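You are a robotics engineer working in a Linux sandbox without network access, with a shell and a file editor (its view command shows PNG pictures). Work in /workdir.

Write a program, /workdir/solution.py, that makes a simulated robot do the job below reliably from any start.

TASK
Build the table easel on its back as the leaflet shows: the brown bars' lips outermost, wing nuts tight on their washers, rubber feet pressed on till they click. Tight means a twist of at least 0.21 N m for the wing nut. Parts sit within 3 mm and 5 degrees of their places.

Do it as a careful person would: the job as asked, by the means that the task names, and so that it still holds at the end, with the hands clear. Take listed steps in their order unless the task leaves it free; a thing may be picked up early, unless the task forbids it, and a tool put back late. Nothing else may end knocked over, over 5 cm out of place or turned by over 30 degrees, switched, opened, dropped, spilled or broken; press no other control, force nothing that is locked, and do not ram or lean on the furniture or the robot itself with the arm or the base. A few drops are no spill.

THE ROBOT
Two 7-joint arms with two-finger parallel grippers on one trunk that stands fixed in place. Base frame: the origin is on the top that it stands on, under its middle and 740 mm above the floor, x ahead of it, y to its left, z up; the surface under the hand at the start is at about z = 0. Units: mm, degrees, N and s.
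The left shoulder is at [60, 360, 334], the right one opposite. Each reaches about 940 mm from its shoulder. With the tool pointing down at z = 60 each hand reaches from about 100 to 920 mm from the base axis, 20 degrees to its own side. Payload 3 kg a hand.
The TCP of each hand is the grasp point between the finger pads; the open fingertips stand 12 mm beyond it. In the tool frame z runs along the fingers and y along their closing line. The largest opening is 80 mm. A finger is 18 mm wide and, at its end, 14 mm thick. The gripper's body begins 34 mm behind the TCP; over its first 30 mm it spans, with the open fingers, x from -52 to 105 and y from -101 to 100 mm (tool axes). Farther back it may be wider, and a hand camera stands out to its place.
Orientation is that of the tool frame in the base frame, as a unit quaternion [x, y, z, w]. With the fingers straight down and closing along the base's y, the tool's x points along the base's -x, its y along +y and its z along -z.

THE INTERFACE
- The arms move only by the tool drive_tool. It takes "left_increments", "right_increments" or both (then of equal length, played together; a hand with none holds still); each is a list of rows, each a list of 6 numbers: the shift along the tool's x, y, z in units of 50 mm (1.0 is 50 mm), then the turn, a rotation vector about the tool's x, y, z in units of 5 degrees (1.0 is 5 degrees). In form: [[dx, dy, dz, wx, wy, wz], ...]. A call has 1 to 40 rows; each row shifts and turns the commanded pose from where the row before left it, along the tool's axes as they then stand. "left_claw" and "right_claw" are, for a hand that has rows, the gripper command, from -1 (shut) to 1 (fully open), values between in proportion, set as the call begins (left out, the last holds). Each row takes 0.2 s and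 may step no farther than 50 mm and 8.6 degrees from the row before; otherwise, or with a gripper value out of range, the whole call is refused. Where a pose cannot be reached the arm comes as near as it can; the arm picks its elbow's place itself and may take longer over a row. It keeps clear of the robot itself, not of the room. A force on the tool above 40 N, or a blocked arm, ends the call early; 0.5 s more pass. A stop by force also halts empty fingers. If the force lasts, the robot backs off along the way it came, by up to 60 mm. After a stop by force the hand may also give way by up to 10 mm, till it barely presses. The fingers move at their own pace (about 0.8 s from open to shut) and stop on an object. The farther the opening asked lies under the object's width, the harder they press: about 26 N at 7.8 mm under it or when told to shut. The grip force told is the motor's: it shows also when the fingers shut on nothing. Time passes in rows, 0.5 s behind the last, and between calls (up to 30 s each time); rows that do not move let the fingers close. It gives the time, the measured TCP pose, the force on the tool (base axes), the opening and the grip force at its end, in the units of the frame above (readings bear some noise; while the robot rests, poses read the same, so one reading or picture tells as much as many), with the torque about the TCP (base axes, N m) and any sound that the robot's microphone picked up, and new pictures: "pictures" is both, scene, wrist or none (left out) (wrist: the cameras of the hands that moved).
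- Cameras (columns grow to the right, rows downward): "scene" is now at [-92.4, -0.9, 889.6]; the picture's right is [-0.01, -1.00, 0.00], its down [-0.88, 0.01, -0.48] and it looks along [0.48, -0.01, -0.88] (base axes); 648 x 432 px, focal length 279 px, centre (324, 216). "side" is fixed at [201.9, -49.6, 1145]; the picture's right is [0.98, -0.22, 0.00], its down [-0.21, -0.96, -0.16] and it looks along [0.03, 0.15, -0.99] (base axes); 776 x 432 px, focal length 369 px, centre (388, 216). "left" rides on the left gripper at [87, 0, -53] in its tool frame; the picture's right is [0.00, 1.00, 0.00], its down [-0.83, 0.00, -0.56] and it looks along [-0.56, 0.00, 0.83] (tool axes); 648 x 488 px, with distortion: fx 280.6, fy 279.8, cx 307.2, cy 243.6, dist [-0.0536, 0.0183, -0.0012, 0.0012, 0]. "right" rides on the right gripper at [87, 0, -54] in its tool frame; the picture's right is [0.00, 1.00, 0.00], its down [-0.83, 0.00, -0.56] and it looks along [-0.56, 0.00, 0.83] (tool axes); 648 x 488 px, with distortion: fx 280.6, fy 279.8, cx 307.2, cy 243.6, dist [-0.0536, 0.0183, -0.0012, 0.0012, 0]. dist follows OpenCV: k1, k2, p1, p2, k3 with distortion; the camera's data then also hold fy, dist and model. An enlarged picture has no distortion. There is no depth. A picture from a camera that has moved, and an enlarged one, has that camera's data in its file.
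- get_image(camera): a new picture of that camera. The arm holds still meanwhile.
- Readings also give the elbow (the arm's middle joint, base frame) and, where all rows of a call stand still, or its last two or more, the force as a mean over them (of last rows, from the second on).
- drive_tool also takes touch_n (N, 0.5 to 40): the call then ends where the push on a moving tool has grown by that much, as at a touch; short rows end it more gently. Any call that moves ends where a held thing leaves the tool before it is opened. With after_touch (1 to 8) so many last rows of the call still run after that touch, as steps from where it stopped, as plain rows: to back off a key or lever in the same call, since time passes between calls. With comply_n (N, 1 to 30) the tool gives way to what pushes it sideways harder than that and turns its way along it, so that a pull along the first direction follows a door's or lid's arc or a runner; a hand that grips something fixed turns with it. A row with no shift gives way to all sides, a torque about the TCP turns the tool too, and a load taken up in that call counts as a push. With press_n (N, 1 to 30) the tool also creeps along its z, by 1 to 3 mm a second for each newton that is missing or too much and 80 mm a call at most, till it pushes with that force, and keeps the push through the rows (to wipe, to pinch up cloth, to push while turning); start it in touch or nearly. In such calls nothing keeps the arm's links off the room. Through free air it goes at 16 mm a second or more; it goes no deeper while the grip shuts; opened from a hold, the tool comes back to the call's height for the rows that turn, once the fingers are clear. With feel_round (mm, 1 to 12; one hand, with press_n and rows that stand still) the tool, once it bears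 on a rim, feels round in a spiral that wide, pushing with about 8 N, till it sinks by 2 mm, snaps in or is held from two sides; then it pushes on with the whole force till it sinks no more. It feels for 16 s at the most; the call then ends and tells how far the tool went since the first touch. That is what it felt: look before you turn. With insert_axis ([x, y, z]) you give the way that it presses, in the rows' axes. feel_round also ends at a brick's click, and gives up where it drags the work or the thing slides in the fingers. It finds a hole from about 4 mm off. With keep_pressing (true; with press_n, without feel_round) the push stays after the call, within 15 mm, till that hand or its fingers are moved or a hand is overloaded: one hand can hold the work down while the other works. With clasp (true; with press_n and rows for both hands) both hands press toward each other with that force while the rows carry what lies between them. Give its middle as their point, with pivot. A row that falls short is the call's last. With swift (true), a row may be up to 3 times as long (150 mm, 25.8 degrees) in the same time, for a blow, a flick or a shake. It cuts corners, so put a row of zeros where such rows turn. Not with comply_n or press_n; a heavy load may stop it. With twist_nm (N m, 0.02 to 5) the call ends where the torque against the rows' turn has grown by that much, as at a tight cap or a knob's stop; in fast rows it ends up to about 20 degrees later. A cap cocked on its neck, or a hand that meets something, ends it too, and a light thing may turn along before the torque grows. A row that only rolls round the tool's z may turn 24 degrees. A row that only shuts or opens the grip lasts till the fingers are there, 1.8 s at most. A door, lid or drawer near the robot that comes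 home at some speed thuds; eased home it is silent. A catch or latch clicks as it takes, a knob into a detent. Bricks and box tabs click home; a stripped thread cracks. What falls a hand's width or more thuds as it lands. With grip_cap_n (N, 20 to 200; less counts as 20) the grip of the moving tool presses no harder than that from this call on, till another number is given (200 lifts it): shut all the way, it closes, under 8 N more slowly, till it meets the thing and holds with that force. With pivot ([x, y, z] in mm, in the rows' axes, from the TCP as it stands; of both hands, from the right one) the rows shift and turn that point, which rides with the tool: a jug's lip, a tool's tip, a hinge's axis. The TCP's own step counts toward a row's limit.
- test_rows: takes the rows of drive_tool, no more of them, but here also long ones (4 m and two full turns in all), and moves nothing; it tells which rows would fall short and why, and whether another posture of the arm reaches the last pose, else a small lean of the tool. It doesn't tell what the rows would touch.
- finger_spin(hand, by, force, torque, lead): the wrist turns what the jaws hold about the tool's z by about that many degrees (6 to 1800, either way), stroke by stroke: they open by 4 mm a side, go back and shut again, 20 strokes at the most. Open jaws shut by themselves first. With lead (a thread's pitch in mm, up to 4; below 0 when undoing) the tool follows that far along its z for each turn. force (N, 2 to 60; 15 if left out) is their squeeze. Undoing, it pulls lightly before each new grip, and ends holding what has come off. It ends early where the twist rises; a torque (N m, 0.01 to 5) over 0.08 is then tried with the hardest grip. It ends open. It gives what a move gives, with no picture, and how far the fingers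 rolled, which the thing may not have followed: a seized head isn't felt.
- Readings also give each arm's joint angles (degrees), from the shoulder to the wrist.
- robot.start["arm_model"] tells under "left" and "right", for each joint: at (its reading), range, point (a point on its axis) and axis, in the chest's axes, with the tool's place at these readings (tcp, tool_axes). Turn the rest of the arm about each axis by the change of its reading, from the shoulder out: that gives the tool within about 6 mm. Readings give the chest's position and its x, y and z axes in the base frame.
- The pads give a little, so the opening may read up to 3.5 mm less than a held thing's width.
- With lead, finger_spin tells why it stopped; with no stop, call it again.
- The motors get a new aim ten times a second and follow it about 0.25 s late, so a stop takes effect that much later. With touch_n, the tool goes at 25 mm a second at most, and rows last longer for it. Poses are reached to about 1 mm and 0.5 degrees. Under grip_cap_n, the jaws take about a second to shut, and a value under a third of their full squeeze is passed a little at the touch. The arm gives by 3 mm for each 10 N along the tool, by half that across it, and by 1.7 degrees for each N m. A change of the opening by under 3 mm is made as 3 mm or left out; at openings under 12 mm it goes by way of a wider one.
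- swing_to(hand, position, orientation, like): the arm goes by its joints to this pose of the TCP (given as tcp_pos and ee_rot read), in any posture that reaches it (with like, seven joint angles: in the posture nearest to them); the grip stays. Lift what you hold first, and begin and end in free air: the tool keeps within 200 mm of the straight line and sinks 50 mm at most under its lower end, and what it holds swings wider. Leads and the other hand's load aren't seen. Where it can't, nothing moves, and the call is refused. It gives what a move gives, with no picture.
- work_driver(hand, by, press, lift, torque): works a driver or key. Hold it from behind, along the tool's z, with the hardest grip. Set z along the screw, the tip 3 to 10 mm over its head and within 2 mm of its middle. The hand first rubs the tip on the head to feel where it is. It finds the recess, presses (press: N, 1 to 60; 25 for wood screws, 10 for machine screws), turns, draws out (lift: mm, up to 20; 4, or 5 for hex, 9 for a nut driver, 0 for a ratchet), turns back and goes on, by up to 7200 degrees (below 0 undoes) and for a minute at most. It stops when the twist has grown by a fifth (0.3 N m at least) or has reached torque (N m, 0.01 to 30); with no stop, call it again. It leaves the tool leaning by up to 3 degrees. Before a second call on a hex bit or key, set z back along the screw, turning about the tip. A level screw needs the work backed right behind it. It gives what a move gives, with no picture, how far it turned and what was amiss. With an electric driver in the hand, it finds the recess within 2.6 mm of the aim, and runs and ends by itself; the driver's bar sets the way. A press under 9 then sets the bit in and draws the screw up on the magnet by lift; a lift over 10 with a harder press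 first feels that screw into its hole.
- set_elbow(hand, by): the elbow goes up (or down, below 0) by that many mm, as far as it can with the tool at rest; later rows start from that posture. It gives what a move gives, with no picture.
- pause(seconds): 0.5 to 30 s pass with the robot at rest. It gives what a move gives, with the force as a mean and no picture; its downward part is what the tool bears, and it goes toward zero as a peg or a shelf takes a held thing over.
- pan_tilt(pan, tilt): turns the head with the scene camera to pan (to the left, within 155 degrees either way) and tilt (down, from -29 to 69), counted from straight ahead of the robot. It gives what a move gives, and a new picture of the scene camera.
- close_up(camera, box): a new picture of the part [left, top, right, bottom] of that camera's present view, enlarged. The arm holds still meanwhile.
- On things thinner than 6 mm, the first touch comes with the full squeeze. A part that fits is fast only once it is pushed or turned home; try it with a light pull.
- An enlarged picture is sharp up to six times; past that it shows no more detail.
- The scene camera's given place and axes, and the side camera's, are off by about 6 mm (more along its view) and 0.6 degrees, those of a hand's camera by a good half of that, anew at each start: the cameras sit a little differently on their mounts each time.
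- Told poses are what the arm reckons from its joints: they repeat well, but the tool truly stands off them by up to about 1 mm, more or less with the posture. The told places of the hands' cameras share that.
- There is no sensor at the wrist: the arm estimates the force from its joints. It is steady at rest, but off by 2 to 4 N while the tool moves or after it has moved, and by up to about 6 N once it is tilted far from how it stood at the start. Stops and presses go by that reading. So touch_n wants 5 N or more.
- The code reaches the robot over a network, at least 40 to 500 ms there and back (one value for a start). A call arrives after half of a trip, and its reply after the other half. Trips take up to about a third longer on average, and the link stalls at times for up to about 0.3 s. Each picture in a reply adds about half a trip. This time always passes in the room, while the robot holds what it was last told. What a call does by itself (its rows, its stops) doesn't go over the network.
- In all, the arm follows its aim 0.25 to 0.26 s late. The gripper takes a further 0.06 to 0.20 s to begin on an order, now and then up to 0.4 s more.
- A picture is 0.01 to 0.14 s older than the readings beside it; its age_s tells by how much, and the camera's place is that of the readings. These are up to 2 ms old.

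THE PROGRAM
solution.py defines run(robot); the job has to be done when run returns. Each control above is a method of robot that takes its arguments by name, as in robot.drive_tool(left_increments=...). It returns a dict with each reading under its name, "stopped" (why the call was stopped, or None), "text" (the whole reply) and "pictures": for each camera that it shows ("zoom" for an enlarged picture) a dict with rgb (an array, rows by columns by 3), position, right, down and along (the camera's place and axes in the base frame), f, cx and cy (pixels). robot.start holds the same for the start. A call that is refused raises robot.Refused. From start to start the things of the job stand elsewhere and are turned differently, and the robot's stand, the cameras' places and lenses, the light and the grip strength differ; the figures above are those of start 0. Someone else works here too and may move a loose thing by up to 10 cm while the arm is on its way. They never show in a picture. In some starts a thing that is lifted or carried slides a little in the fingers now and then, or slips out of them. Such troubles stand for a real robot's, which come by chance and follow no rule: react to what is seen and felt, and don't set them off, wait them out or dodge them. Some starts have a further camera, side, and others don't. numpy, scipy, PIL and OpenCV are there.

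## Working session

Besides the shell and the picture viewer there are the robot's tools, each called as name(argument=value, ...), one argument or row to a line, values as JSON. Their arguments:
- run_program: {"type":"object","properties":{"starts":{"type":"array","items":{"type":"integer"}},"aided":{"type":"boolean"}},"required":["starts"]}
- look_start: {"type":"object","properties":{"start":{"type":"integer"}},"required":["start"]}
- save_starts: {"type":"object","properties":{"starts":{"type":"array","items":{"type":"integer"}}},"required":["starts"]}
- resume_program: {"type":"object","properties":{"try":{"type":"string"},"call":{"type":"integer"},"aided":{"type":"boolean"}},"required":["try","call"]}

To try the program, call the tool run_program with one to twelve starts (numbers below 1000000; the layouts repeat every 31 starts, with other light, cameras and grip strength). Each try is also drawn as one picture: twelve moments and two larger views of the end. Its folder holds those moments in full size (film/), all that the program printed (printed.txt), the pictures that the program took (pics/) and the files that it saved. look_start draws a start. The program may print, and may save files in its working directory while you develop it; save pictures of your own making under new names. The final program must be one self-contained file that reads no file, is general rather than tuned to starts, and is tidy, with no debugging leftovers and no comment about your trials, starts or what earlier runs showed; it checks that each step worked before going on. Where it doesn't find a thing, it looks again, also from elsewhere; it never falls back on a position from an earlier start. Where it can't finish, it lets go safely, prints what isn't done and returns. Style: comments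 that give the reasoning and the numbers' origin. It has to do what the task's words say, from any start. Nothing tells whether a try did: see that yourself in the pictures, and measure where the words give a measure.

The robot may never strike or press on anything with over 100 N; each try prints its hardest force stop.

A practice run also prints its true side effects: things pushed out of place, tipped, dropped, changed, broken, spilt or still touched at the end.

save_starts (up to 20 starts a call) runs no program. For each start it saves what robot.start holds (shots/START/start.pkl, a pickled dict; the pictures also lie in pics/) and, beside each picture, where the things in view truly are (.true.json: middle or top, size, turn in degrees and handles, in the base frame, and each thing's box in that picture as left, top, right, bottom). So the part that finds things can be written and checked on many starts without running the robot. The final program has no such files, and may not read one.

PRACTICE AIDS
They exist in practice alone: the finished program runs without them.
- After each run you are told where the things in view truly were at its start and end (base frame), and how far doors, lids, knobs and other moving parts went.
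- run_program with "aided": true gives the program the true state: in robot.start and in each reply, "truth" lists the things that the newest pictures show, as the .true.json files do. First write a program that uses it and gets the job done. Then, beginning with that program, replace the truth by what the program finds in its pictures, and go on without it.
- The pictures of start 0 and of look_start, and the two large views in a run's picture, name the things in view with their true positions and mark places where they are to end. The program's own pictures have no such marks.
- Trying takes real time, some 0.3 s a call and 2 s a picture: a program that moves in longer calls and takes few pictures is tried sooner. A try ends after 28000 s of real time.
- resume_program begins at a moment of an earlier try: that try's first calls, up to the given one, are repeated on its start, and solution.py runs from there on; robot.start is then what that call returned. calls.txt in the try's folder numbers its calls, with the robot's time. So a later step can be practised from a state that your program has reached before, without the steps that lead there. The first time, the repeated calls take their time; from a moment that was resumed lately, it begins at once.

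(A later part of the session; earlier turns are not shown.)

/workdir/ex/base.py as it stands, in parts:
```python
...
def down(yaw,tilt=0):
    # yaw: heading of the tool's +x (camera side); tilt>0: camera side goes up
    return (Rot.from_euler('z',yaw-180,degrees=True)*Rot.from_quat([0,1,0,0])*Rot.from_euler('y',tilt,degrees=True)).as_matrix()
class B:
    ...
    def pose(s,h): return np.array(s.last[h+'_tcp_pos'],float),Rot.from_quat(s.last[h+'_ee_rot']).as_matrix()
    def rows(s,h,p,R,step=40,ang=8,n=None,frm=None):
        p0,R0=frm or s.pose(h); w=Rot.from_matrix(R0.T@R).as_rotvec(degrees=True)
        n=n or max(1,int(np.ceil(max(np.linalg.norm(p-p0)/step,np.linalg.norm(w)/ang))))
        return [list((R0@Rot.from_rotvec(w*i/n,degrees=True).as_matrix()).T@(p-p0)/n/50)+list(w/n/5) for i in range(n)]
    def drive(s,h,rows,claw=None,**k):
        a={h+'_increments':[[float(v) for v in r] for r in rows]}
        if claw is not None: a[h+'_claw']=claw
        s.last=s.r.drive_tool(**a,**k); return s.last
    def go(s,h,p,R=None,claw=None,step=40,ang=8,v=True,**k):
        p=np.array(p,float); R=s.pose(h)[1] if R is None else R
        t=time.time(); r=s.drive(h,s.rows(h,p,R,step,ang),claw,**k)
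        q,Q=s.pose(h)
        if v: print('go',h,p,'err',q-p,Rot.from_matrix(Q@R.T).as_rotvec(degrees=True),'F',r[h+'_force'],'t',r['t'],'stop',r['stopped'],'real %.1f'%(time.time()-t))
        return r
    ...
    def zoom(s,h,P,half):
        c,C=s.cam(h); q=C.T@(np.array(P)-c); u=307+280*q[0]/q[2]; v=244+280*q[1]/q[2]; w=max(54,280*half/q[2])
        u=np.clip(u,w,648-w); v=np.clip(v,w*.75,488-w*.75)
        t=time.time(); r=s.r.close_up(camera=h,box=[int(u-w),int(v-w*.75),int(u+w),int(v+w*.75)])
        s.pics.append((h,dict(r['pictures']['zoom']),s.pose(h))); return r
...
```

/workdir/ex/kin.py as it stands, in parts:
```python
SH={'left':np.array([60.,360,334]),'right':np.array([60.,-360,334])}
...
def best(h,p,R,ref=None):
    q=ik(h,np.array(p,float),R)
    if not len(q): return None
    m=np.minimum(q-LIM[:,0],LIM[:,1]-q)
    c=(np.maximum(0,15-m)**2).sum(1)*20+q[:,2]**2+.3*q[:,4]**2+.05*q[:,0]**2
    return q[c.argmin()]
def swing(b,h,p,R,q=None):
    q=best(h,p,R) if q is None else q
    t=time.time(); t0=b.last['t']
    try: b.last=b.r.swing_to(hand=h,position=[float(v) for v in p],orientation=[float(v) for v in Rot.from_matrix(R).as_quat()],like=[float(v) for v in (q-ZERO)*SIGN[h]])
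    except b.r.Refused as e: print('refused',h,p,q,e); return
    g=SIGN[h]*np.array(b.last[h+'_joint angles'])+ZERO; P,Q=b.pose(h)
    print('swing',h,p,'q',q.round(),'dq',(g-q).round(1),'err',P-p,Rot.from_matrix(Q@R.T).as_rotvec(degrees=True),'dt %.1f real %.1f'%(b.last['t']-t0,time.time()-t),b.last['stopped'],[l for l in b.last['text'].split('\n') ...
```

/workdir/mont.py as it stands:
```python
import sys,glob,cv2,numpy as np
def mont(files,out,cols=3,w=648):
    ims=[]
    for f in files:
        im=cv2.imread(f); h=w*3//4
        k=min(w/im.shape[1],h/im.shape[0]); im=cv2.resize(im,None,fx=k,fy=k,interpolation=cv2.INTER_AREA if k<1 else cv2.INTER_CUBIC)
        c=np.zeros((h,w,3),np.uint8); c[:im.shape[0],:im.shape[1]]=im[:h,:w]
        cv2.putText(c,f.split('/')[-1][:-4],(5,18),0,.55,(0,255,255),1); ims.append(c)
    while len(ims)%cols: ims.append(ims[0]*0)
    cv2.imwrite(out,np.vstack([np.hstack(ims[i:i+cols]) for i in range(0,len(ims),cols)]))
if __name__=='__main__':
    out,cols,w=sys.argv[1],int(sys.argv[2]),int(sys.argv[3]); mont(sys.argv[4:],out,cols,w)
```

View /workdir/pics/a.png

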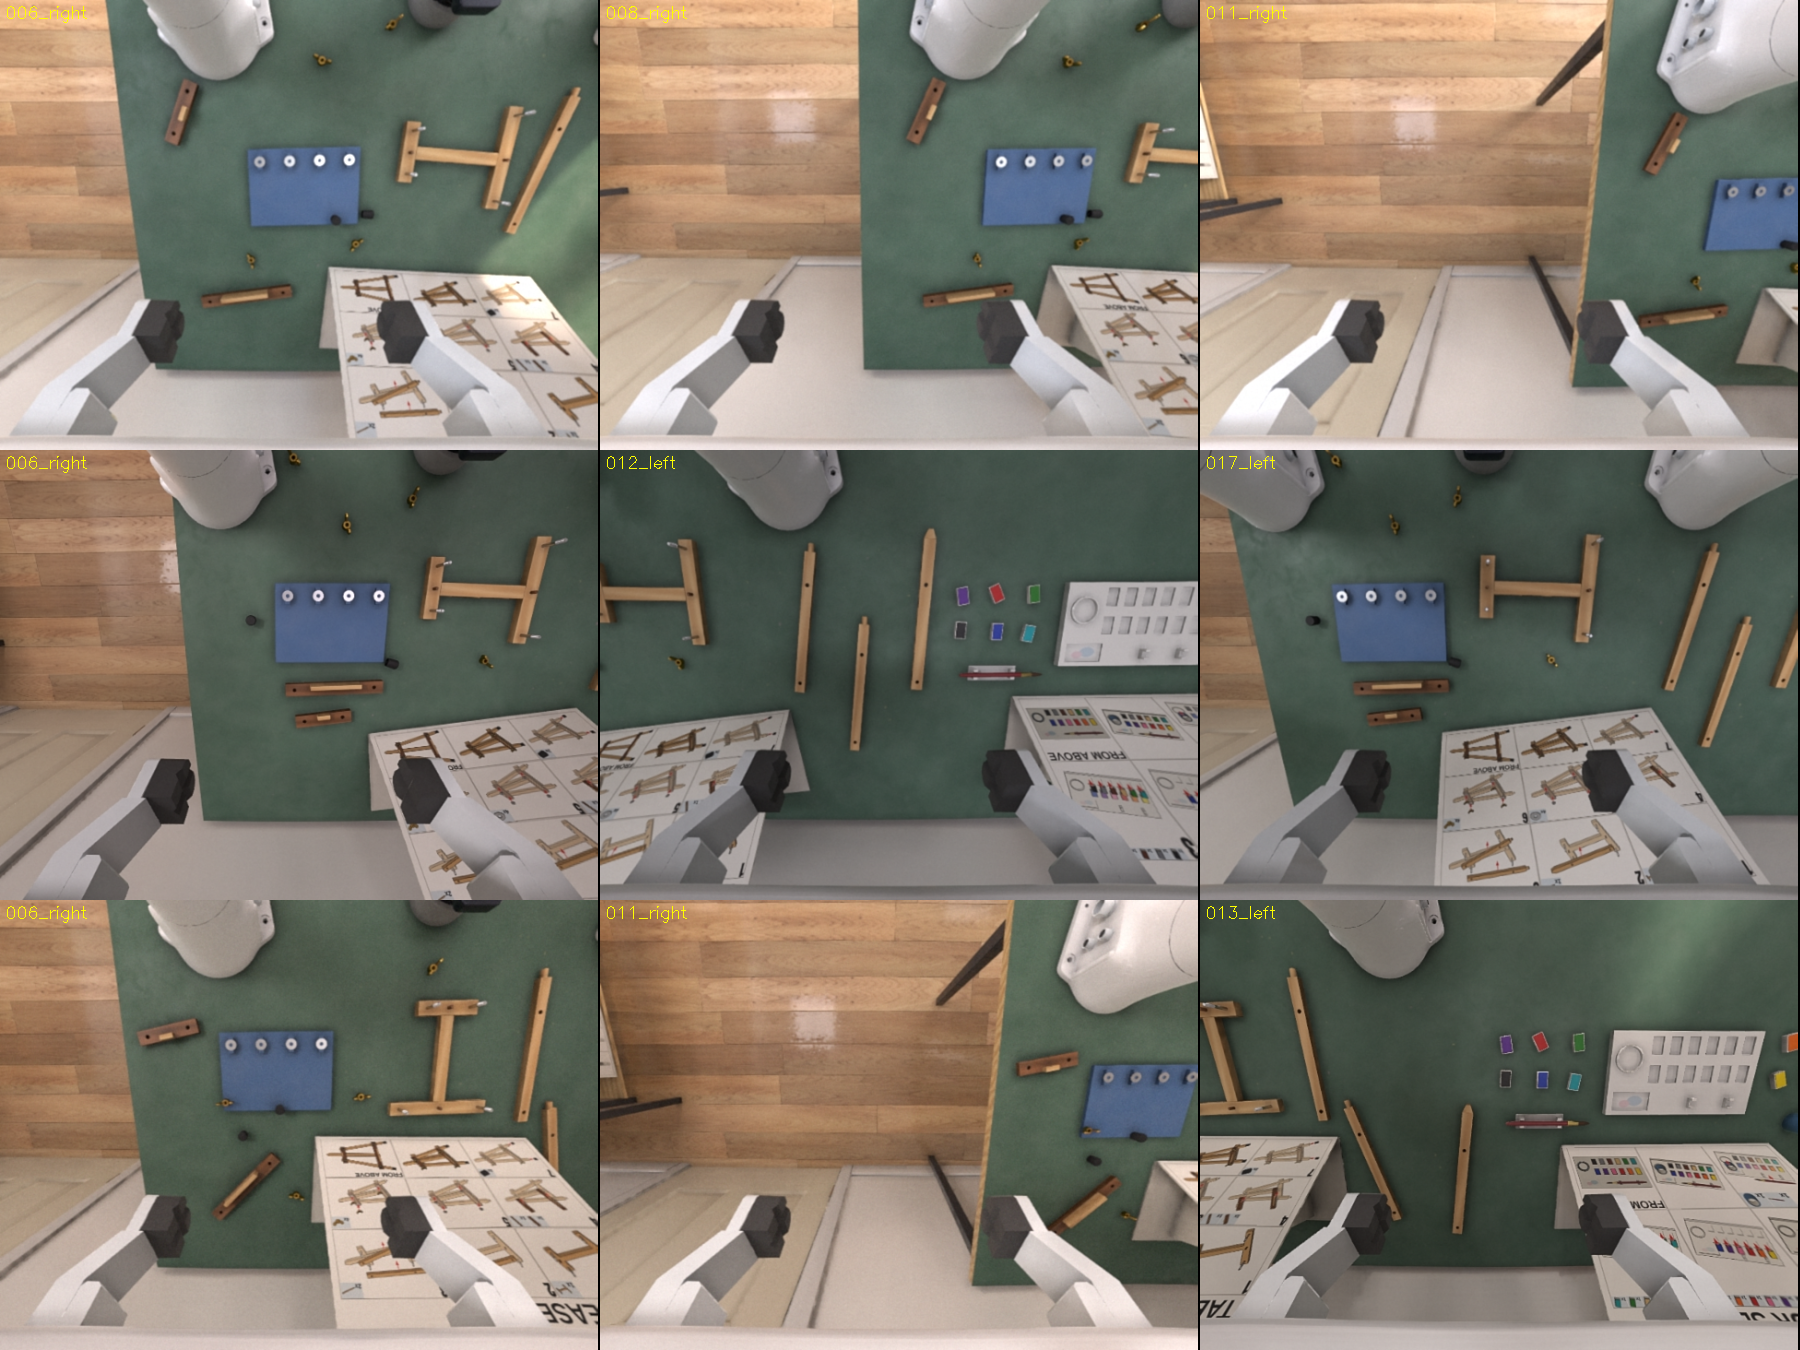

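```bash
cd /workdir; cat > ex/e3.py <<'E'
def run(robot):
    b=B(robot)
    for h in SH:
        p,R=b.pose(h); b.go(h,[min(p[0],560),p[1],400],v=False)
    # left camera looks along -y at the right hand
    al=np.array([0,-1.,0]); dn=np.array([0,0,-1.]); 
    C=np.c_[np.cross(dn,al),dn,al]; Ct=np.array([[0,1,0],[-.828,0,-.561],[-.561,0,.828]]).T
    for sgn in (1,-1):
        C=np.c_[np.cross(sgn*dn,al),sgn*dn,al]; R=C@Ct.T; R=Rot.from_matrix(R).as_matrix()
        p=np.array([380,230,330.])-R@[87,0,-53.5]
        print(sgn,p,best('left',p,R))
        if best('left',p,R) is not None: break
    swing(b,'left',p,R)
    for yaw in (180,90):
        swing(b,'right',[380,-150,270],down(yaw))
        b.zoom('left',[380,-150,370],190)
        if yaw==90:
            b.zoom('left',[380-45,-150,285],40)
            b.drive('right',[[0]*6],claw=-1); print(b.last['right_opening'],b.last['right_gripper_force'],b.last['t'])
            b.zoom('left',[380,-150,285],40)
            b.drive('right',[[0]*6],claw=-.5); print(b.last['right_opening'],b.last['t'])
            r=robot.close_up(camera='right',box=[227,280,387,400])
            b.drive('right',[[0]*6],claw=1); print(b.last['right_opening'],b.last['t'])
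            r=robot.close_up(camera='right',box=[120,290,240,380])
        else: b.zoom('left',[380,-150,285],40)
    swing(b,'right',[330,-250,200],down(180))
    for p in ([200,-330,100],[60,-230,10],[330,-250,-30],[20,0,150],[380,150,330],[900,-300,100]):
        r=robot.test_rows(right_increments=[[float(v) for v in x] for x in b.rows('right',np.array(p),down(180))])
        print(p,{k:v for k,v in r.items() if k!='text'},r['text'])
    pickle.dump(b.pics,open('zooms.pkl','wb'))
E
cat ex/base.py ex/kin.py ex/e3.py > solution.py
```

```text
(no output)
```

run_program(
  starts=[0],
)

```text
start 0: the program crashed; ended at 5 s after 5 calls; force stops 0; side effects: none; picture: runs/006_start0/film.png
truly, at the start (base frame, mm): easel back frame middle [207.0, 146.0, 25.0], turned -34.0 degrees; easel leg middle [370.0, 345.0, 6.0], turned -11.0 degrees; easel leg middle [354.0, 415.0, 6.0], turned 3.0 degrees; easel mast middle [413.0, 478.0, 6.0], turned -170.0 degrees; canvas ledge middle [419.0, -198.0, 16.0], turned -93.0 degrees; top clamp bar middle [482.0, -211.0, 12.0], turned -108.0 degrees; wing nut middle [512.0, -343.0, 9.0], turned -103.0 degrees; wing nut middle [450.0, -319.0, 9.0], turned -179.0 degrees; wing nut middle [207.0, -368.0, 9.0], turned 138.0 degrees; rubber foot middle [102.0, -181.0, 10.0], turned 97.0 degrees; rubber foot middle [187.0, -60.0, 10.0], turned 169.0 degrees; easel leaflet middle [582.0, 74.0, 133.0], turned -91.0 degrees; fittings board middle [290.0, -220.0, 9.0], turned -90.0 degrees
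truly, at the end (base frame, mm): easel back frame middle [207.0, 146.0, 25.0], turned -34.0 degrees; easel leg middle [370.0, 345.0, 6.0], turned -11.0 degrees; easel leg middle [354.0, 415.0, 6.0], turned 3.0 degrees; easel mast middle [413.0, 478.0, 6.0], turned -170.0 degrees; canvas ledge middle [419.0, -198.0, 16.0], turned -93.0 degrees; top clamp bar middle [482.0, -211.0, 12.0], turned -108.0 degrees; easel washer middle [242.0, -142.0, 18.0], turned 90.0 degrees; easel washer middle [242.0, -194.0, 18.0], turned 90.0 degrees; easel washer middle [242.0, -246.0, 18.0], turned 90.0 degrees; easel washer middle [242.0, -298.0, 18.0], turned 90.0 degrees; wing nut middle [379.0, -18.0, 9.0], turned -94.0 degrees; wing nut middle [512.0, -343.0, 9.0], turned -103.0 degrees; wing nut middle [450.0, -319.0, 9.0], turned -179.0 degrees; wing nut middle [207.0, -368.0, 9.0], turned 138.0 degrees; rubber foot middle [102.0, -181.0, 10.0], turned 97.0 degrees; rubber foot middle [187.0, -60.0, 10.0], turned 169.0 degrees
1 [380.   136.91 287.98] [  34.25   20.29  -33.2  -155.06  -90.9    66.71   36.  ]
refused left [380.   136.91 287.98] [  34.25   20.29  -33.2  -155.06  -90.9    66.71   36.  ] it found no way there; nothing moved
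swing right [380, -150, 270] q [  33.  -24.    1. -154.    0.  129.   78.] dq [-1.3 -0.1  1.3 -0.1  0.6  0.1 -0.5] err [-0.1  0.1 -0.2] [ 0.   -0.11  0.  ] dt 2.1 real 1.5 None []
Traceback (most recent call last):
  File "solution.py", line 98, in run
    b.zoom('left',[380,-150,370],190)
    ~~~~~~^^^^^^^^^^^^^^^^^^^^^^^^^^^
  File "solution.py", line 29, in zoom
    t=time.time(); r=s.r.close_up(camera=h,box=[int(u-w),int(v-w*.75),int(u+w),int(v+w*.75)])
                     ~~~~~~~~~~~~^^^^^^^^^^^^^^^^^^^^^^^^^^^^^^^^^^^^^^^^^^^^^^^^^^^^^^^^^^^^
Refused: -2632 is not a number from 0 to 648
```

```bash
cd /workdir; d=$(ls -d runs/* | tail -1); python3 mont.py pics/a.png 3 648 $d/pics/*zoom.png
```

```text
[ WARN:0@0.007] global loadsave.cpp:275 findDecoder imread_('runs/006_start0/pics/*zoom.png'): can't open/read file: check file path/integrity
Traceback (most recent call last):
  File "/workdir/mont.py", line 12, in <module>
    out,cols,w=sys.argv[1],int(sys.argv[2]),int(sys.argv[3]); mont(sys.argv[4:],out,cols,w)
                                                              ~~~~^^^^^^^^^^^^^^^^^^^^^^^^^
  File "/workdir/mont.py", line 6, in mont
    k=min(w/im.shape[1],h/im.shape[0]); im=cv2.resize(im,None,fx=k,fy=k,interpolation=cv2.INTER_AREA if k<1 else cv2.INTER_CUBIC)
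            ^^^^^^^^
AttributeError: 'NoneType' object has no attribute 'shape'
```

View /workdir/pics/a.png

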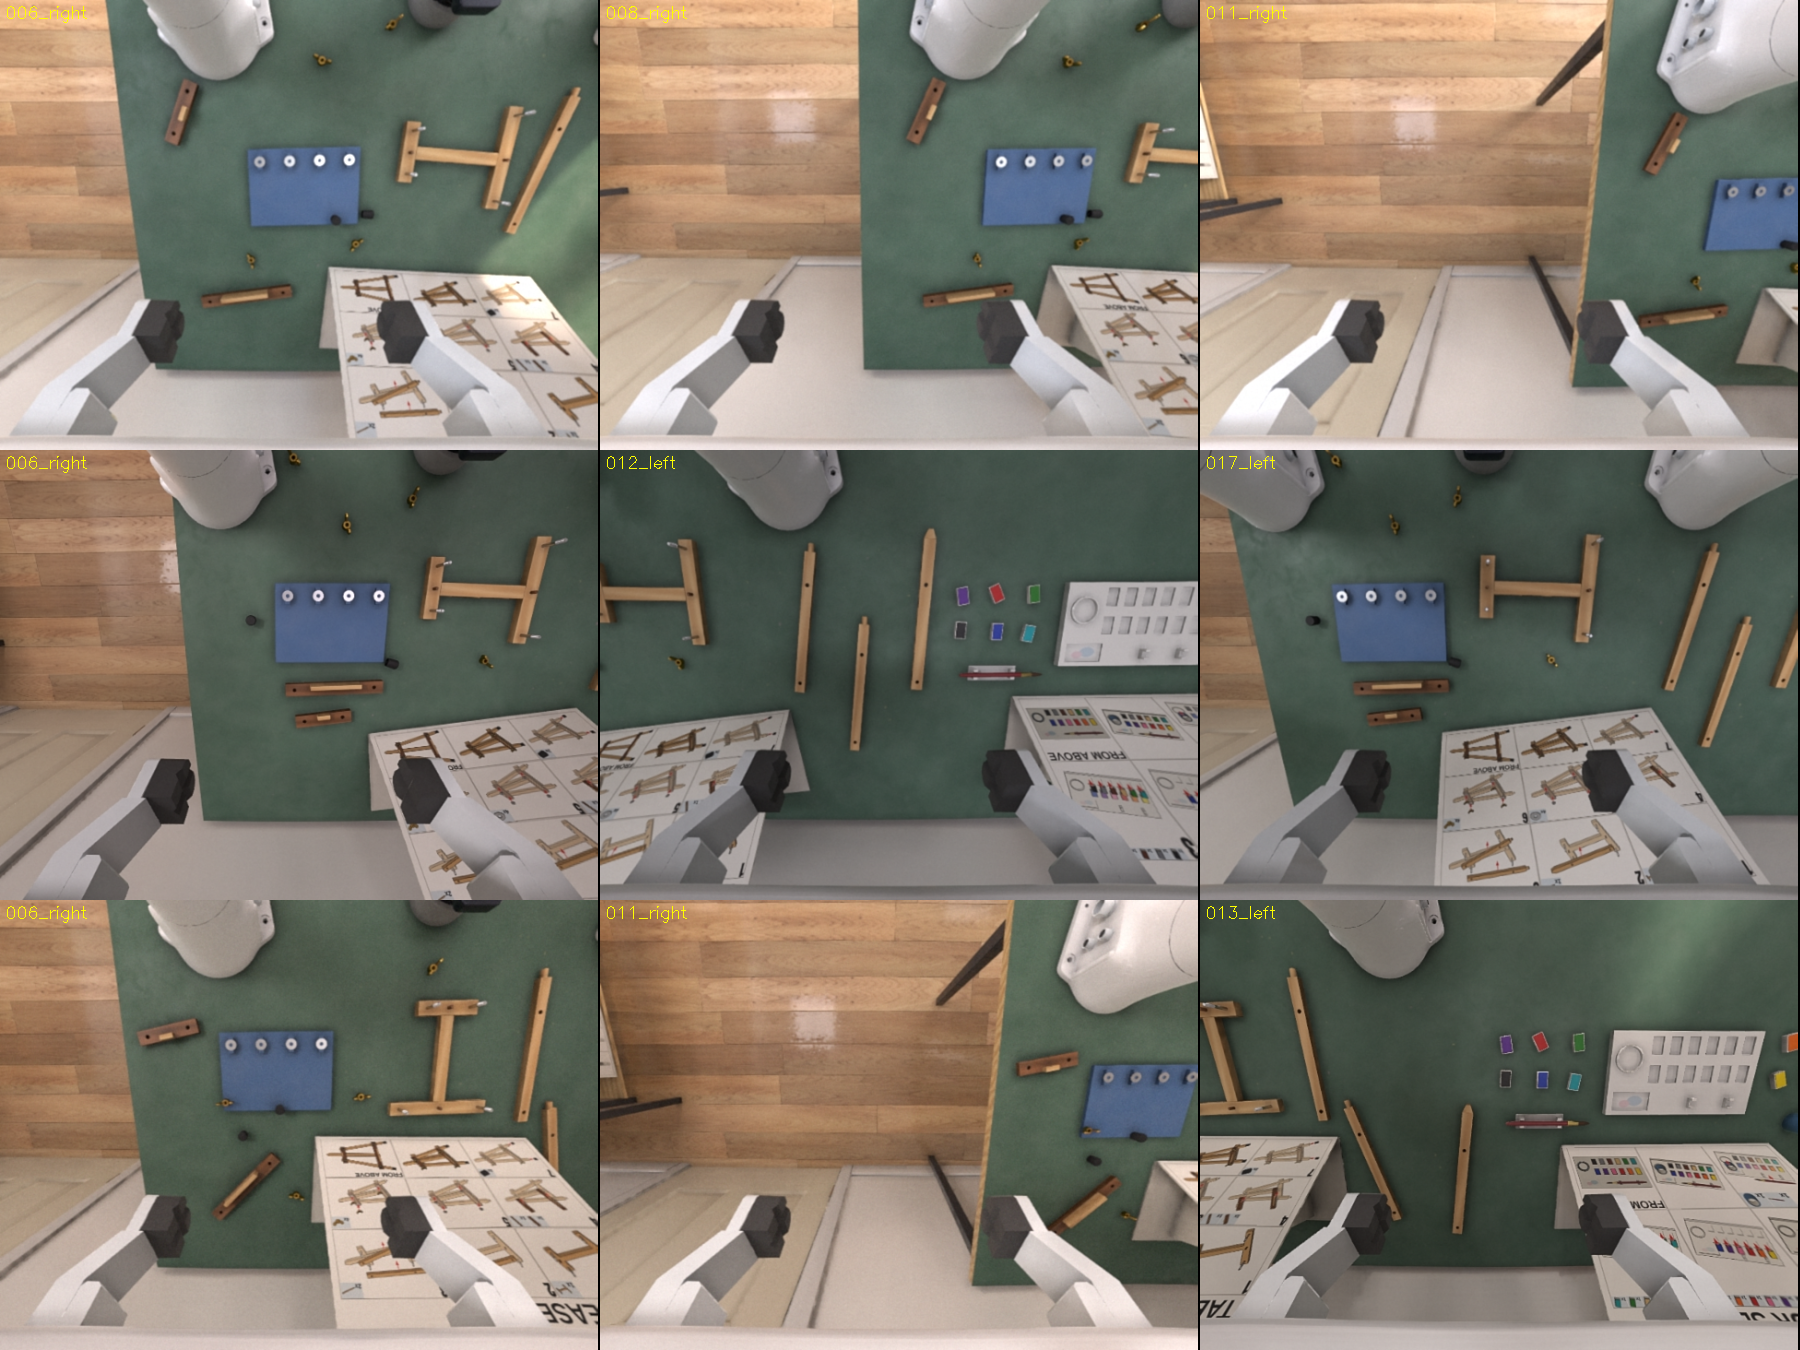

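```bash
cd /workdir; python3 - <<'E'
s=open('ex/e3.py').read()
s=s.replace("    swing(b,'left',p,R)\n","    swing(b,'left',[380,200,330],down(90,0)); swing(b,'left',[380,170,310],down(90,-28)); swing(b,'left',p,R)\n")
open('ex/e3.py','w').write(s)
E
cat ex/base.py ex/kin.py ex/e3.py > solution.py
```

```text
(no output)
```

run_program(
  starts=[0],
)

```text
start 0: the program ran to its end; ended at 23 s after 24 calls; force stops 0; side effects: none; picture: runs/007_start0/film.png
truly, at the start (base frame, mm): easel back frame middle [207.0, 146.0, 25.0], turned -34.0 degrees; easel leg middle [370.0, 345.0, 6.0], turned -11.0 degrees; easel leg middle [354.0, 415.0, 6.0], turned 3.0 degrees; easel mast middle [413.0, 478.0, 6.0], turned -170.0 degrees; canvas ledge middle [419.0, -198.0, 16.0], turned -93.0 degrees; top clamp bar middle [482.0, -211.0, 12.0], turned -108.0 degrees; wing nut middle [512.0, -343.0, 9.0], turned -103.0 degrees; wing nut middle [450.0, -319.0, 9.0], turned -179.0 degrees; wing nut middle [207.0, -368.0, 9.0], turned 138.0 degrees; rubber foot middle [102.0, -181.0, 10.0], turned 97.0 degrees; rubber foot middle [187.0, -60.0, 10.0], turned 169.0 degrees; easel leaflet middle [582.0, 74.0, 133.0], turned -91.0 degrees; fittings board middle [290.0, -220.0, 9.0], turned -90.0 degrees
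truly, at the end (base frame, mm): easel back frame middle [207.0, 146.0, 25.0], turned -34.0 degrees; easel leg middle [370.0, 345.0, 6.0], turned -11.0 degrees; easel leg middle [354.0, 415.0, 6.0], turned 3.0 degrees; easel mast middle [413.0, 478.0, 6.0], turned -170.0 degrees; canvas ledge middle [419.0, -198.0, 16.0], turned -93.0 degrees; top clamp bar middle [482.0, -211.0, 12.0], turned -108.0 degrees; easel washer middle [242.0, -142.0, 18.0], turned 90.0 degrees; easel washer middle [242.0, -194.0, 18.0], turned 90.0 degrees; easel washer middle [242.0, -246.0, 18.0], turned 90.0 degrees; easel washer middle [242.0, -298.0, 18.0], turned 90.0 degrees; wing nut middle [379.0, -18.0, 9.0], turned -94.0 degrees; wing nut middle [512.0, -343.0, 9.0], turned -103.0 degrees; wing nut middle [450.0, -319.0, 9.0], turned -179.0 degrees; wing nut middle [207.0, -368.0, 9.0], turned 138.0 degrees; rubber foot middle [102.0, -181.0, 10.0], turned 97.0 degrees; rubber foot middle [187.0, -60.0, 10.0], turned 169.0 degrees
6.] dq [-1.1 -0.1  1.5 -0.2  1.1  0.3 -0.5] err [-0.2  0.6 -0.3] [-0.11 -0.23 -0.11] dt 3.3 real 2.2 None []
[200, -330, 100] {'stopped': None, 'right hand would fall short': "row 2, 3, 4, 5 (row 2: the arm would meet the robot's body; short by 30.0 mm and 0.0 degrees; no clear posture reaches the last pose from here)", 'pictures': {}} right hand would fall short: row 2, 3, 4, 5 (row 2: the arm would meet the robot's body; short by 30.0 mm and 0.0 degrees; no clear posture reaches the last pose from here)
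[60, -230, 10] {'stopped': None, 'right hand would fall short': 'row 2, 3, 4, 5, 6, 7, 8, 9 (row 2: joint 2, 4 at its end (1 is at the shoulder); short by 21.0 mm and 0.0 degrees; no clear posture reaches the last pose from here)', 'pictures': {}} right hand would fall short: row 2, 3, 4, 5, 6, 7, 8, 9 (row 2: joint 2, 4 at its end (1 is at the shoulder); short by 21.0 mm and 0.0 degrees; no clear posture reaches the last pose from here)
[330, -250, -30] {'stopped': None, 'every row is in reach': '', 'pictures': {}} every row is in reach
[20, 0, 150] {'stopped': None, 'right hand would fall short': "row 8, 10, 11 (row 8: the arm would meet the robot's body; short by 5.0 mm and 0.0 degrees; no clear posture reaches the last pose from here; it does with the tool turned by [30.0, 0.0, 0.0] degrees about the base axes)", 'pictures': {}} right hand would fall short: row 8, 10, 11 (row 8: the arm would meet the robot's body; short by 5.0 mm and 0.0 degrees; no clear posture reaches the last pose from here; it does with the tool turned by [30.0, 0.0, 0.0] degrees about the base axes)
[380, 150, 330] {'stopped': None, 'right hand would fall short': 'row 11 (row 11: the arm would meet the other arm; short by 23.0 mm and 0.0 degrees; no clear posture reaches the last pose from here; it does with the tool turned by [0.0, 30.0, 0.0] degrees about the base axes)', 'pictures': {}} right hand would fall short: row 11 (row 11: the arm would meet the other arm; short by 23.0 mm and 0.0 degrees; no clear posture reaches the last pose from here; it does with the tool turned by [0.0, 30.0, 0.0] degrees about the base axes)
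[900, -300, 100] {'stopped': None, 'right hand would fall short': 'row 15 (row 15: the arm is stretched; short by 37.0 mm and 0.0 degrees; no clear posture reaches the last pose from here)', 'pictures': {}} right hand would fall short: row 15 (row 15: the arm is stretched; short by 37.0 mm and 0.0 degrees; no clear posture reaches the last pose from here)
```

```bash
cd /workdir; d=$(ls -d runs/* | tail -1); rm pics/a.png; python3 mont.py pics/a.png 3 648 $d/pics/*zoom.png
```

```text
(no output)
```

View /workdir/pics/a.png

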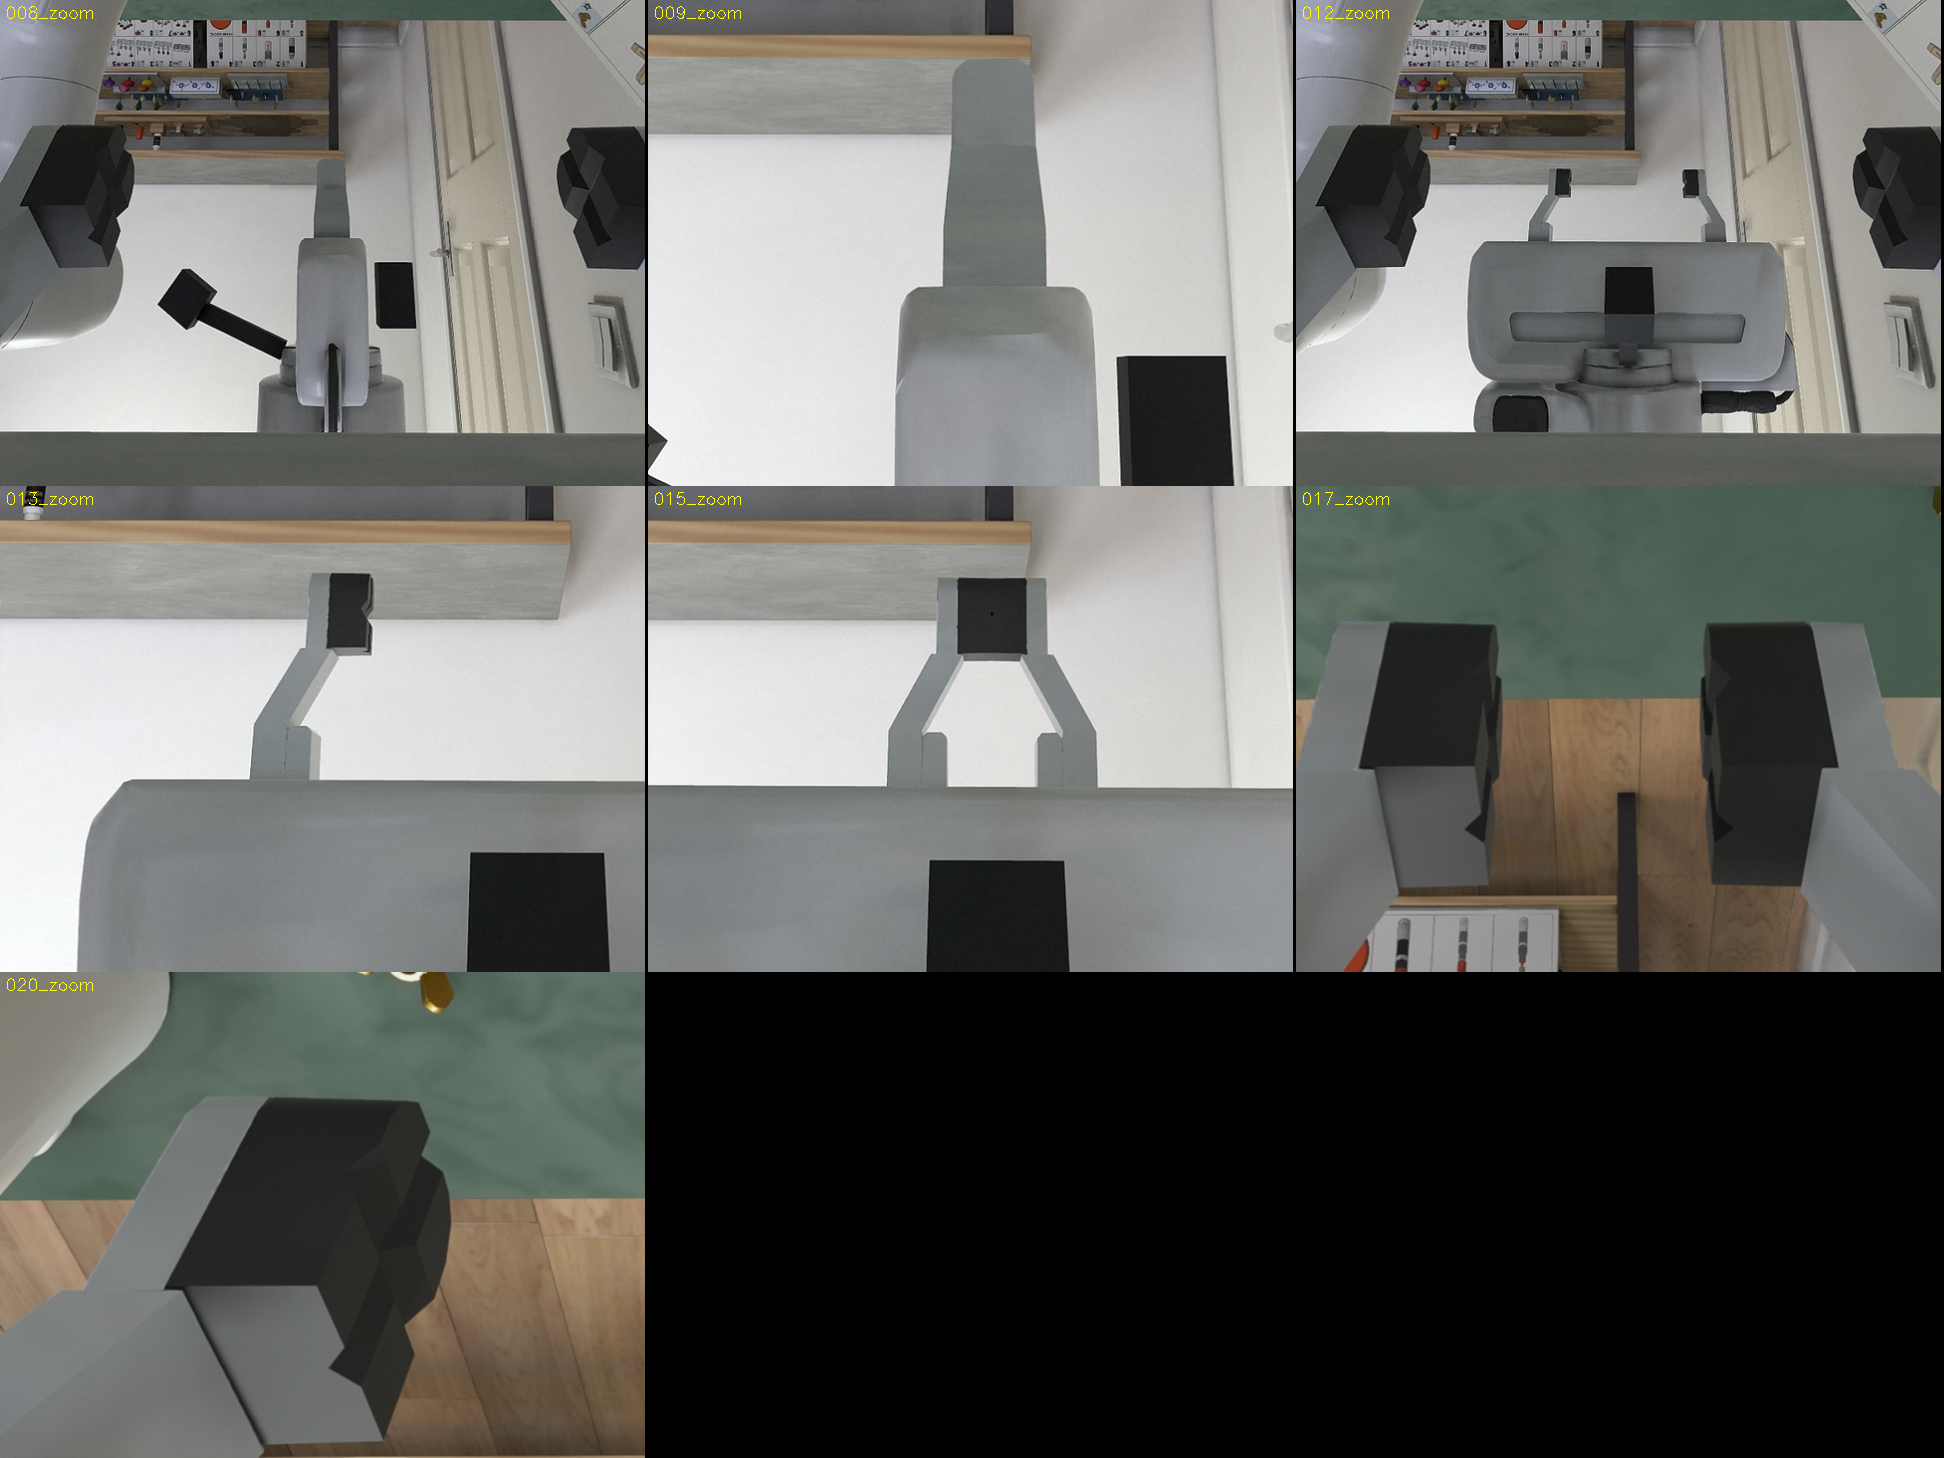

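```bash
cd /workdir; head -20 runs/007_start0/printed.txt; cat > t.py <<'E'
exec(open('ex/base.py').read())
def ray(p,u,v): return p['right']*(u-p['cx'])/p['f']+p['down']*(v-p['cy'])/p['f']+p['along']
def hit(p,u,v,ax,val):
    d=ray(p,u,v); return p['position']+d*(val-p['position'][ax])/d[ax]
Z=pickle.load(open('runs/007_start0/zooms.pkl','rb'))
R=down(180); tcp=np.array([380,-150,270.])
p=Z[0][1]; print(p['rgb'].shape,p['f'],p['cx'],p['cy'])
for n,u,v,y in [('cam',158,304,-135),('cam',186,269,-135),('cam',217,291,-135),('cam',187,329,-135),('stalk',283,350,-150),('box',376,263,-135),('box',412,263,-135),('box',415,328,-135),('body',300,238,-60),('body',363,238,-60),('body',298,404,-50),('body',368,404,-50),('tip',320,159,-100),('tip',344,159,-100),('wrist',259,385,-150),('wrist',404,385,-150),('flange',282,347,-150),('flange',382,347,-150)]:
    print(n,R.T@(hit(p,u,v,1,y)-tcp))
R=down(90)
p=Z[2][1]
for n,u,v,y in [('body',1484-1296,242,-135),('body',1468-1296,300,-135),('body',1786-1296,300,-135),('body',1480-1296,378,-135),('cam',1605-1296,267,-60),('cam',1653-1296,267,-60),('l7',1475-1296,400,-150),('l7',1500-1296,383,-150),('l7',1795-1296,380,-150)]:
    print(n,R.T@(hit(p,u,v,1,y)-tcp))
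p=Z[4][1]
for n,u,v,y in [('tip',938,579,-141),('tip',1046,579,-141),('pad',958,653,-141),('knee',889,731,-140),('root',888,786,-140),('root',946,733,-140)]:
    print(n,R.T@(hit(p,u-648,v-486,1,y)-tcp))
Z=pickle.load(open('runs/004_start0/zooms.pkl','rb'))
k=648/560
def m(i,pts,z,ox,oy):
    P=[hit(Z[i][1],(u-ox)*k,(v-oy)*k,2,z) for u,v in pts]; return np.array(P)
def loc(P,a,b):
    e=(b-a)/np.linalg.norm(b-a); n=np.array([-e[1],e[0],0]); return np.c_[(P-(a+b)/2)@e,(P-(a+b)/2)@n]
H=m(0,[(93,196),(449,210)],12,0,0); print('ledge',loc(H,*H),loc(m(0,[(46,166),(498,186),(58,219),(481,236)],12,0,0),*H),loc(m(0,[(155,199),(397,208),(156,214),(394,224)],32,0,0),*H))
H=m(1,[(690,164),(966,228)],12,560,0); print('bar',loc(H,*H),loc(m(1,[(628,110),(1043,210),(617,184),(1010,271)],12,560,0),*H),loc(m(1,[(778,228),(872,247),(776,250),(865,270)],24,560,0),*H))
H=m(4,[(727,605),(910,605),(785,607),(852,607)],18.6,560,420); print('washer',np.linalg.norm(H[0]-H[1]),np.linalg.norm(H[2]-H[3]))
H=m(6,[(152,1012),(363,1012),(164,1010),(348,1010)],20,0,840); print('foot',np.linalg.norm(H[0]-H[1]),np.linalg.norm(H[2]-H[3]))
H=m(7,[(771,1029),(897,1029),(798,1029),(868,1029)],10,560,840); print('nut',np.linalg.norm(H[0]-H[1]),np.linalg.norm(H[2]-H[3]))
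H=m(7,[(652,1030),(1014,1021),(700,1010),(700,1046)],16,560,840); print('wing',np.linalg.norm(H[0]-H[1]),np.linalg.norm(H[2]-H[3]))
H=m(11,[(1206,206),(1652,202)],50,1120,0); print('studs',loc(H,*H),loc(m(11,[(1179,140),(1667,135),(1190,254),(1655,250),(1369,130),(1477,130)],12,1120,0),*H))
H=m(12,[(395,614),(447,614),(400,573),(400,653)],50,0,420); print('tip',np.linalg.norm(H[0]-H[1]),np.linalg.norm(H[2]-H[3]))
H=m(13,[(859,603),(922,603),(868,603),(914,603)],21,560,420); print('dowel',np.linalg.norm(H[0]-H[1]),np.linalg.norm(H[2]-H[3]))
print('leg',m(14,[(1515,624),(1311,596),(1343,650),(1510,613),(1520,635)],12,1120,420),m(14,[(1277,611)],6,1120,420),m(15,[(222,1045),(296,1017),(272,1072)],12,0,840))
E
python3 t.py
```

```text
1 [380.   136.91 287.98] [  34.25   20.29  -33.2  -155.06  -90.9    66.71   36.  ]
swing left [380, 200, 330] q [ -27.  -34.    1. -152.    1.  118.  108.] dq [-0.8 -0.1  0.7 -0.   0.5 -0.  -0.1] err [-0.4  0.2  0.2] [ 0.   -0.16 -0.32] dt 2.6 real 2.0 None []
swing left [380, 170, 310] q [ -27.  -35.    5. -160.  -31.  131.  132.] dq [-0.4 -0.   0.4  0.1  0.6  0.  -0.3] err [-0.1  0.2  0. ] [ 0.18 -0.02 -0.08] dt 1.6 real 1.8 None []
refused left [380.   136.91 287.98] [  34.25   20.29  -33.2  -155.06  -90.9    66.71   36.  ] it found no way there; nothing moved
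swing right [380, -150, 270] q [  33.  -24.    1. -154.    0.  129.   78.] dq [-1.2 -0.2  1.3 -0.1  0.6 -0.  -0.5] err [-0.5 -0.3  0.5] [ 0.   -0.11  0.  ] dt 2.2 real 1.7 None []
swing right [380, -150, 270] q [  -0.  -29.   34. -153.   20.  127.  153.] dq [ 0.2  0.1 -0.1 -0.  -0.1  0.3  0.1] err [ 0.1  0.3 -0.3] [-0.08 -0.08  0.08] dt 3.2 real 2.3 None []
0.0 19.7 14.8
20.0 16.4
80.0 18.2
swing right [330, -250, 200] q [  21.  -35.    2. -173.    2.  139.   66.] dq [-1.1 -0.1  1.5 -0.2  1.1  0.3 -0.5] err [-0.2  0.6 -0.3] [-0.11 -0.23 -0.11] dt 3.3 real 2.2 None []
[200, -330, 100] {'stopped': None, 'right hand would fall short': "row 2, 3, 4, 5 (row 2: the arm would meet the robot's body; short by 30.0 mm and 0.0 degrees; no clear posture reaches the last pose from here)", 'pictures': {}} right hand would fall short: row 2, 3, 4, 5 (row 2: the arm would meet the robot's body; short by 30.0 mm and 0.0 degrees; no clear posture reaches the last pose from here)
[60, -230, 10] {'stopped': None, 'right hand would fall short': 'row 2, 3, 4, 5, 6, 7, 8, 9 (row 2: joint 2, 4 at its end (1 is at the shoulder); short by 21.0 mm and 0.0 degrees; no clear posture reaches the last pose from here)', 'pictures': {}} right hand would fall short: row 2, 3, 4, 5, 6, 7, 8, 9 (row 2: joint 2, 4 at its end (1 is at the shoulder); short by 21.0 mm and 0.0 degrees; no clear posture reaches the last pose from here)
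[330, -250, -30] {'stopped': None, 'every row is in reach': '', 'pictures': {}} every row is in reach
[20, 0, 150] {'stopped': None, 'right hand would fall short': "row 8, 10, 11 (row 8: the arm would meet the robot's body; short by 5.0 mm and 0.0 degrees; no clear posture reaches the last pose from here; it does with the tool turned by [30.0, 0.0, 0.0] degrees about the base axes)", 'pictures': {}} right hand would fall short: row 8, 10, 11 (row 8: the arm would meet the robot's body; short by 5.0 mm and 0.0 degrees; no clear posture reaches the last pose from here; it does with the tool turned by [30.0, 0.0, 0.0] degrees about the base axes)
[380, 150, 330] {'stopped': None, 'right hand would fall short': 'row 11 (row 11: the arm would meet the other arm; short by 23.0 mm and 0.0 degrees; no clear posture reaches the last pose from here; it does with the tool turned by [0.0, 30.0, 0.0] degrees about the base axes)', 'pictures': {}} right hand would fall short: row 11 (row 11: the arm would meet the other arm; short by 23.0 mm and 0.0 degrees; no clear posture reaches the last pose from here; it does with the tool turned by [0.0, 30.0, 0.0] degrees about the base axes)
[900, -300, 100] {'stopped': None, 'right hand would fall short': 'row 15 (row 15: the arm is stretched; short by 37.0 mm and 0.0 degrees; no clear posture reaches the last pose from here)', 'pictures': {}} right hand would fall short: row 15 (row 15: the arm is stretched; short by 37.0 mm and 0.0 degrees; no clear posture reaches the last pose from here)
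(488, 648, 3) 566.4 325.6 -29.2
cam [104.06  15.   -64.09]
cam [ 88.98  15.   -44.9 ]
cam [ 68.18  15.   -57.02]
cam [ 84.58  15.   -77.16]
stalk [ 26.8    0.   -89.24]
box [-31.7   15.   -41.33]
box [-54.62  15.   -41.29]
box [-53.99  15.   -76.4 ]
body [ 13.8   90.   -30.61]
body [-19.53  90.   -30.56]
body [ 12.71 100.   -99.68]
body [-19.22 100.   -99.61]
tip [ 3.95 50.   16.45]
tip [-11.18  50.    16.47]
wrist [  40.7     0.   -106.98]
wrist [ -47.18    0.   -106.81]
flange [ 27.48   0.   -87.68]
flange [-34.72   0.   -87.57]
body [ 15.   -89.4  -29.33]
body [ 15.   -95.57 -61.83]
body [ 15.   101.63 -61.5 ]
body [  15.    -83.39 -101.46]
cam [ 90.    -8.73 -44.1 ]
cam [ 90.    16.13 -44.06]
l7 [   0.    -88.21 -114.32]
l7 [   0.    -74.05 -105.96]
l7 [  -0.    105.16 -104.13]
tip [ 9.   -9.09 15.48]
tip [ 9.   17.03 15.51]
pad [ 9.   -4.15 -1.24]
knee [ 10.   -20.01 -18.25]
root [ 10.   -19.94 -29.74]
root [ 10.    -6.81 -18.66]
ledge [[-71.83   0.  ]
 [ 71.83  -0.  ]] [[-87.05  11.63]
 [ 87.96  11.12]
 [-88.29 -10.93]
 [ 89.29 -11.5 ]] [[-43.24  10.96]
 [ 44.07  11.16]
 [-43.57   5.  ]
 [ 44.47   4.61]]
bar [[-35.41   0.  ]
 [ 35.41   0.  ]] [[-51.62  11.54]
 [ 51.62  11.51]
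 [-51.26 -11.51]
 [ 52.41 -11.2 ]] [[-12.38  -2.99]
 [ 10.93  -2.39]
 [-11.11 -10.29]
 [ 11.68 -10.54]]
washer 17.191585816941608 6.297104582359412
foot 16.789549313024676 14.638091158721249
nut 10.801338304490962 6.000706544646568
wing 29.5795179462575 2.8102200279091645
studs [[-36.34  -0.  ]
 [ 36.34   0.  ]] [[-51.17  11.92]
 [ 51.5   11.94]
 [-51.41 -11.68]
 [ 51.78 -11.64]
 [-10.98  13.5 ]
 [ 11.66  13.29]]
tip 3.994623468209731 5.934347897018545
dowel 6.023873334257558 4.398361992124144
leg [[295.13 418.03  12.  ]
 [241.56 426.47  12.  ]
 [241.76 409.35  12.  ]
 [294.83 421.48  12.  ]
 [295.45 414.49  12.  ]] [[224.52 418.42   6.  ]] [[471.29 417.77  12.  ]
 [488.62 426.34  12.  ]
 [488.82 409.07  12.  ]]
```

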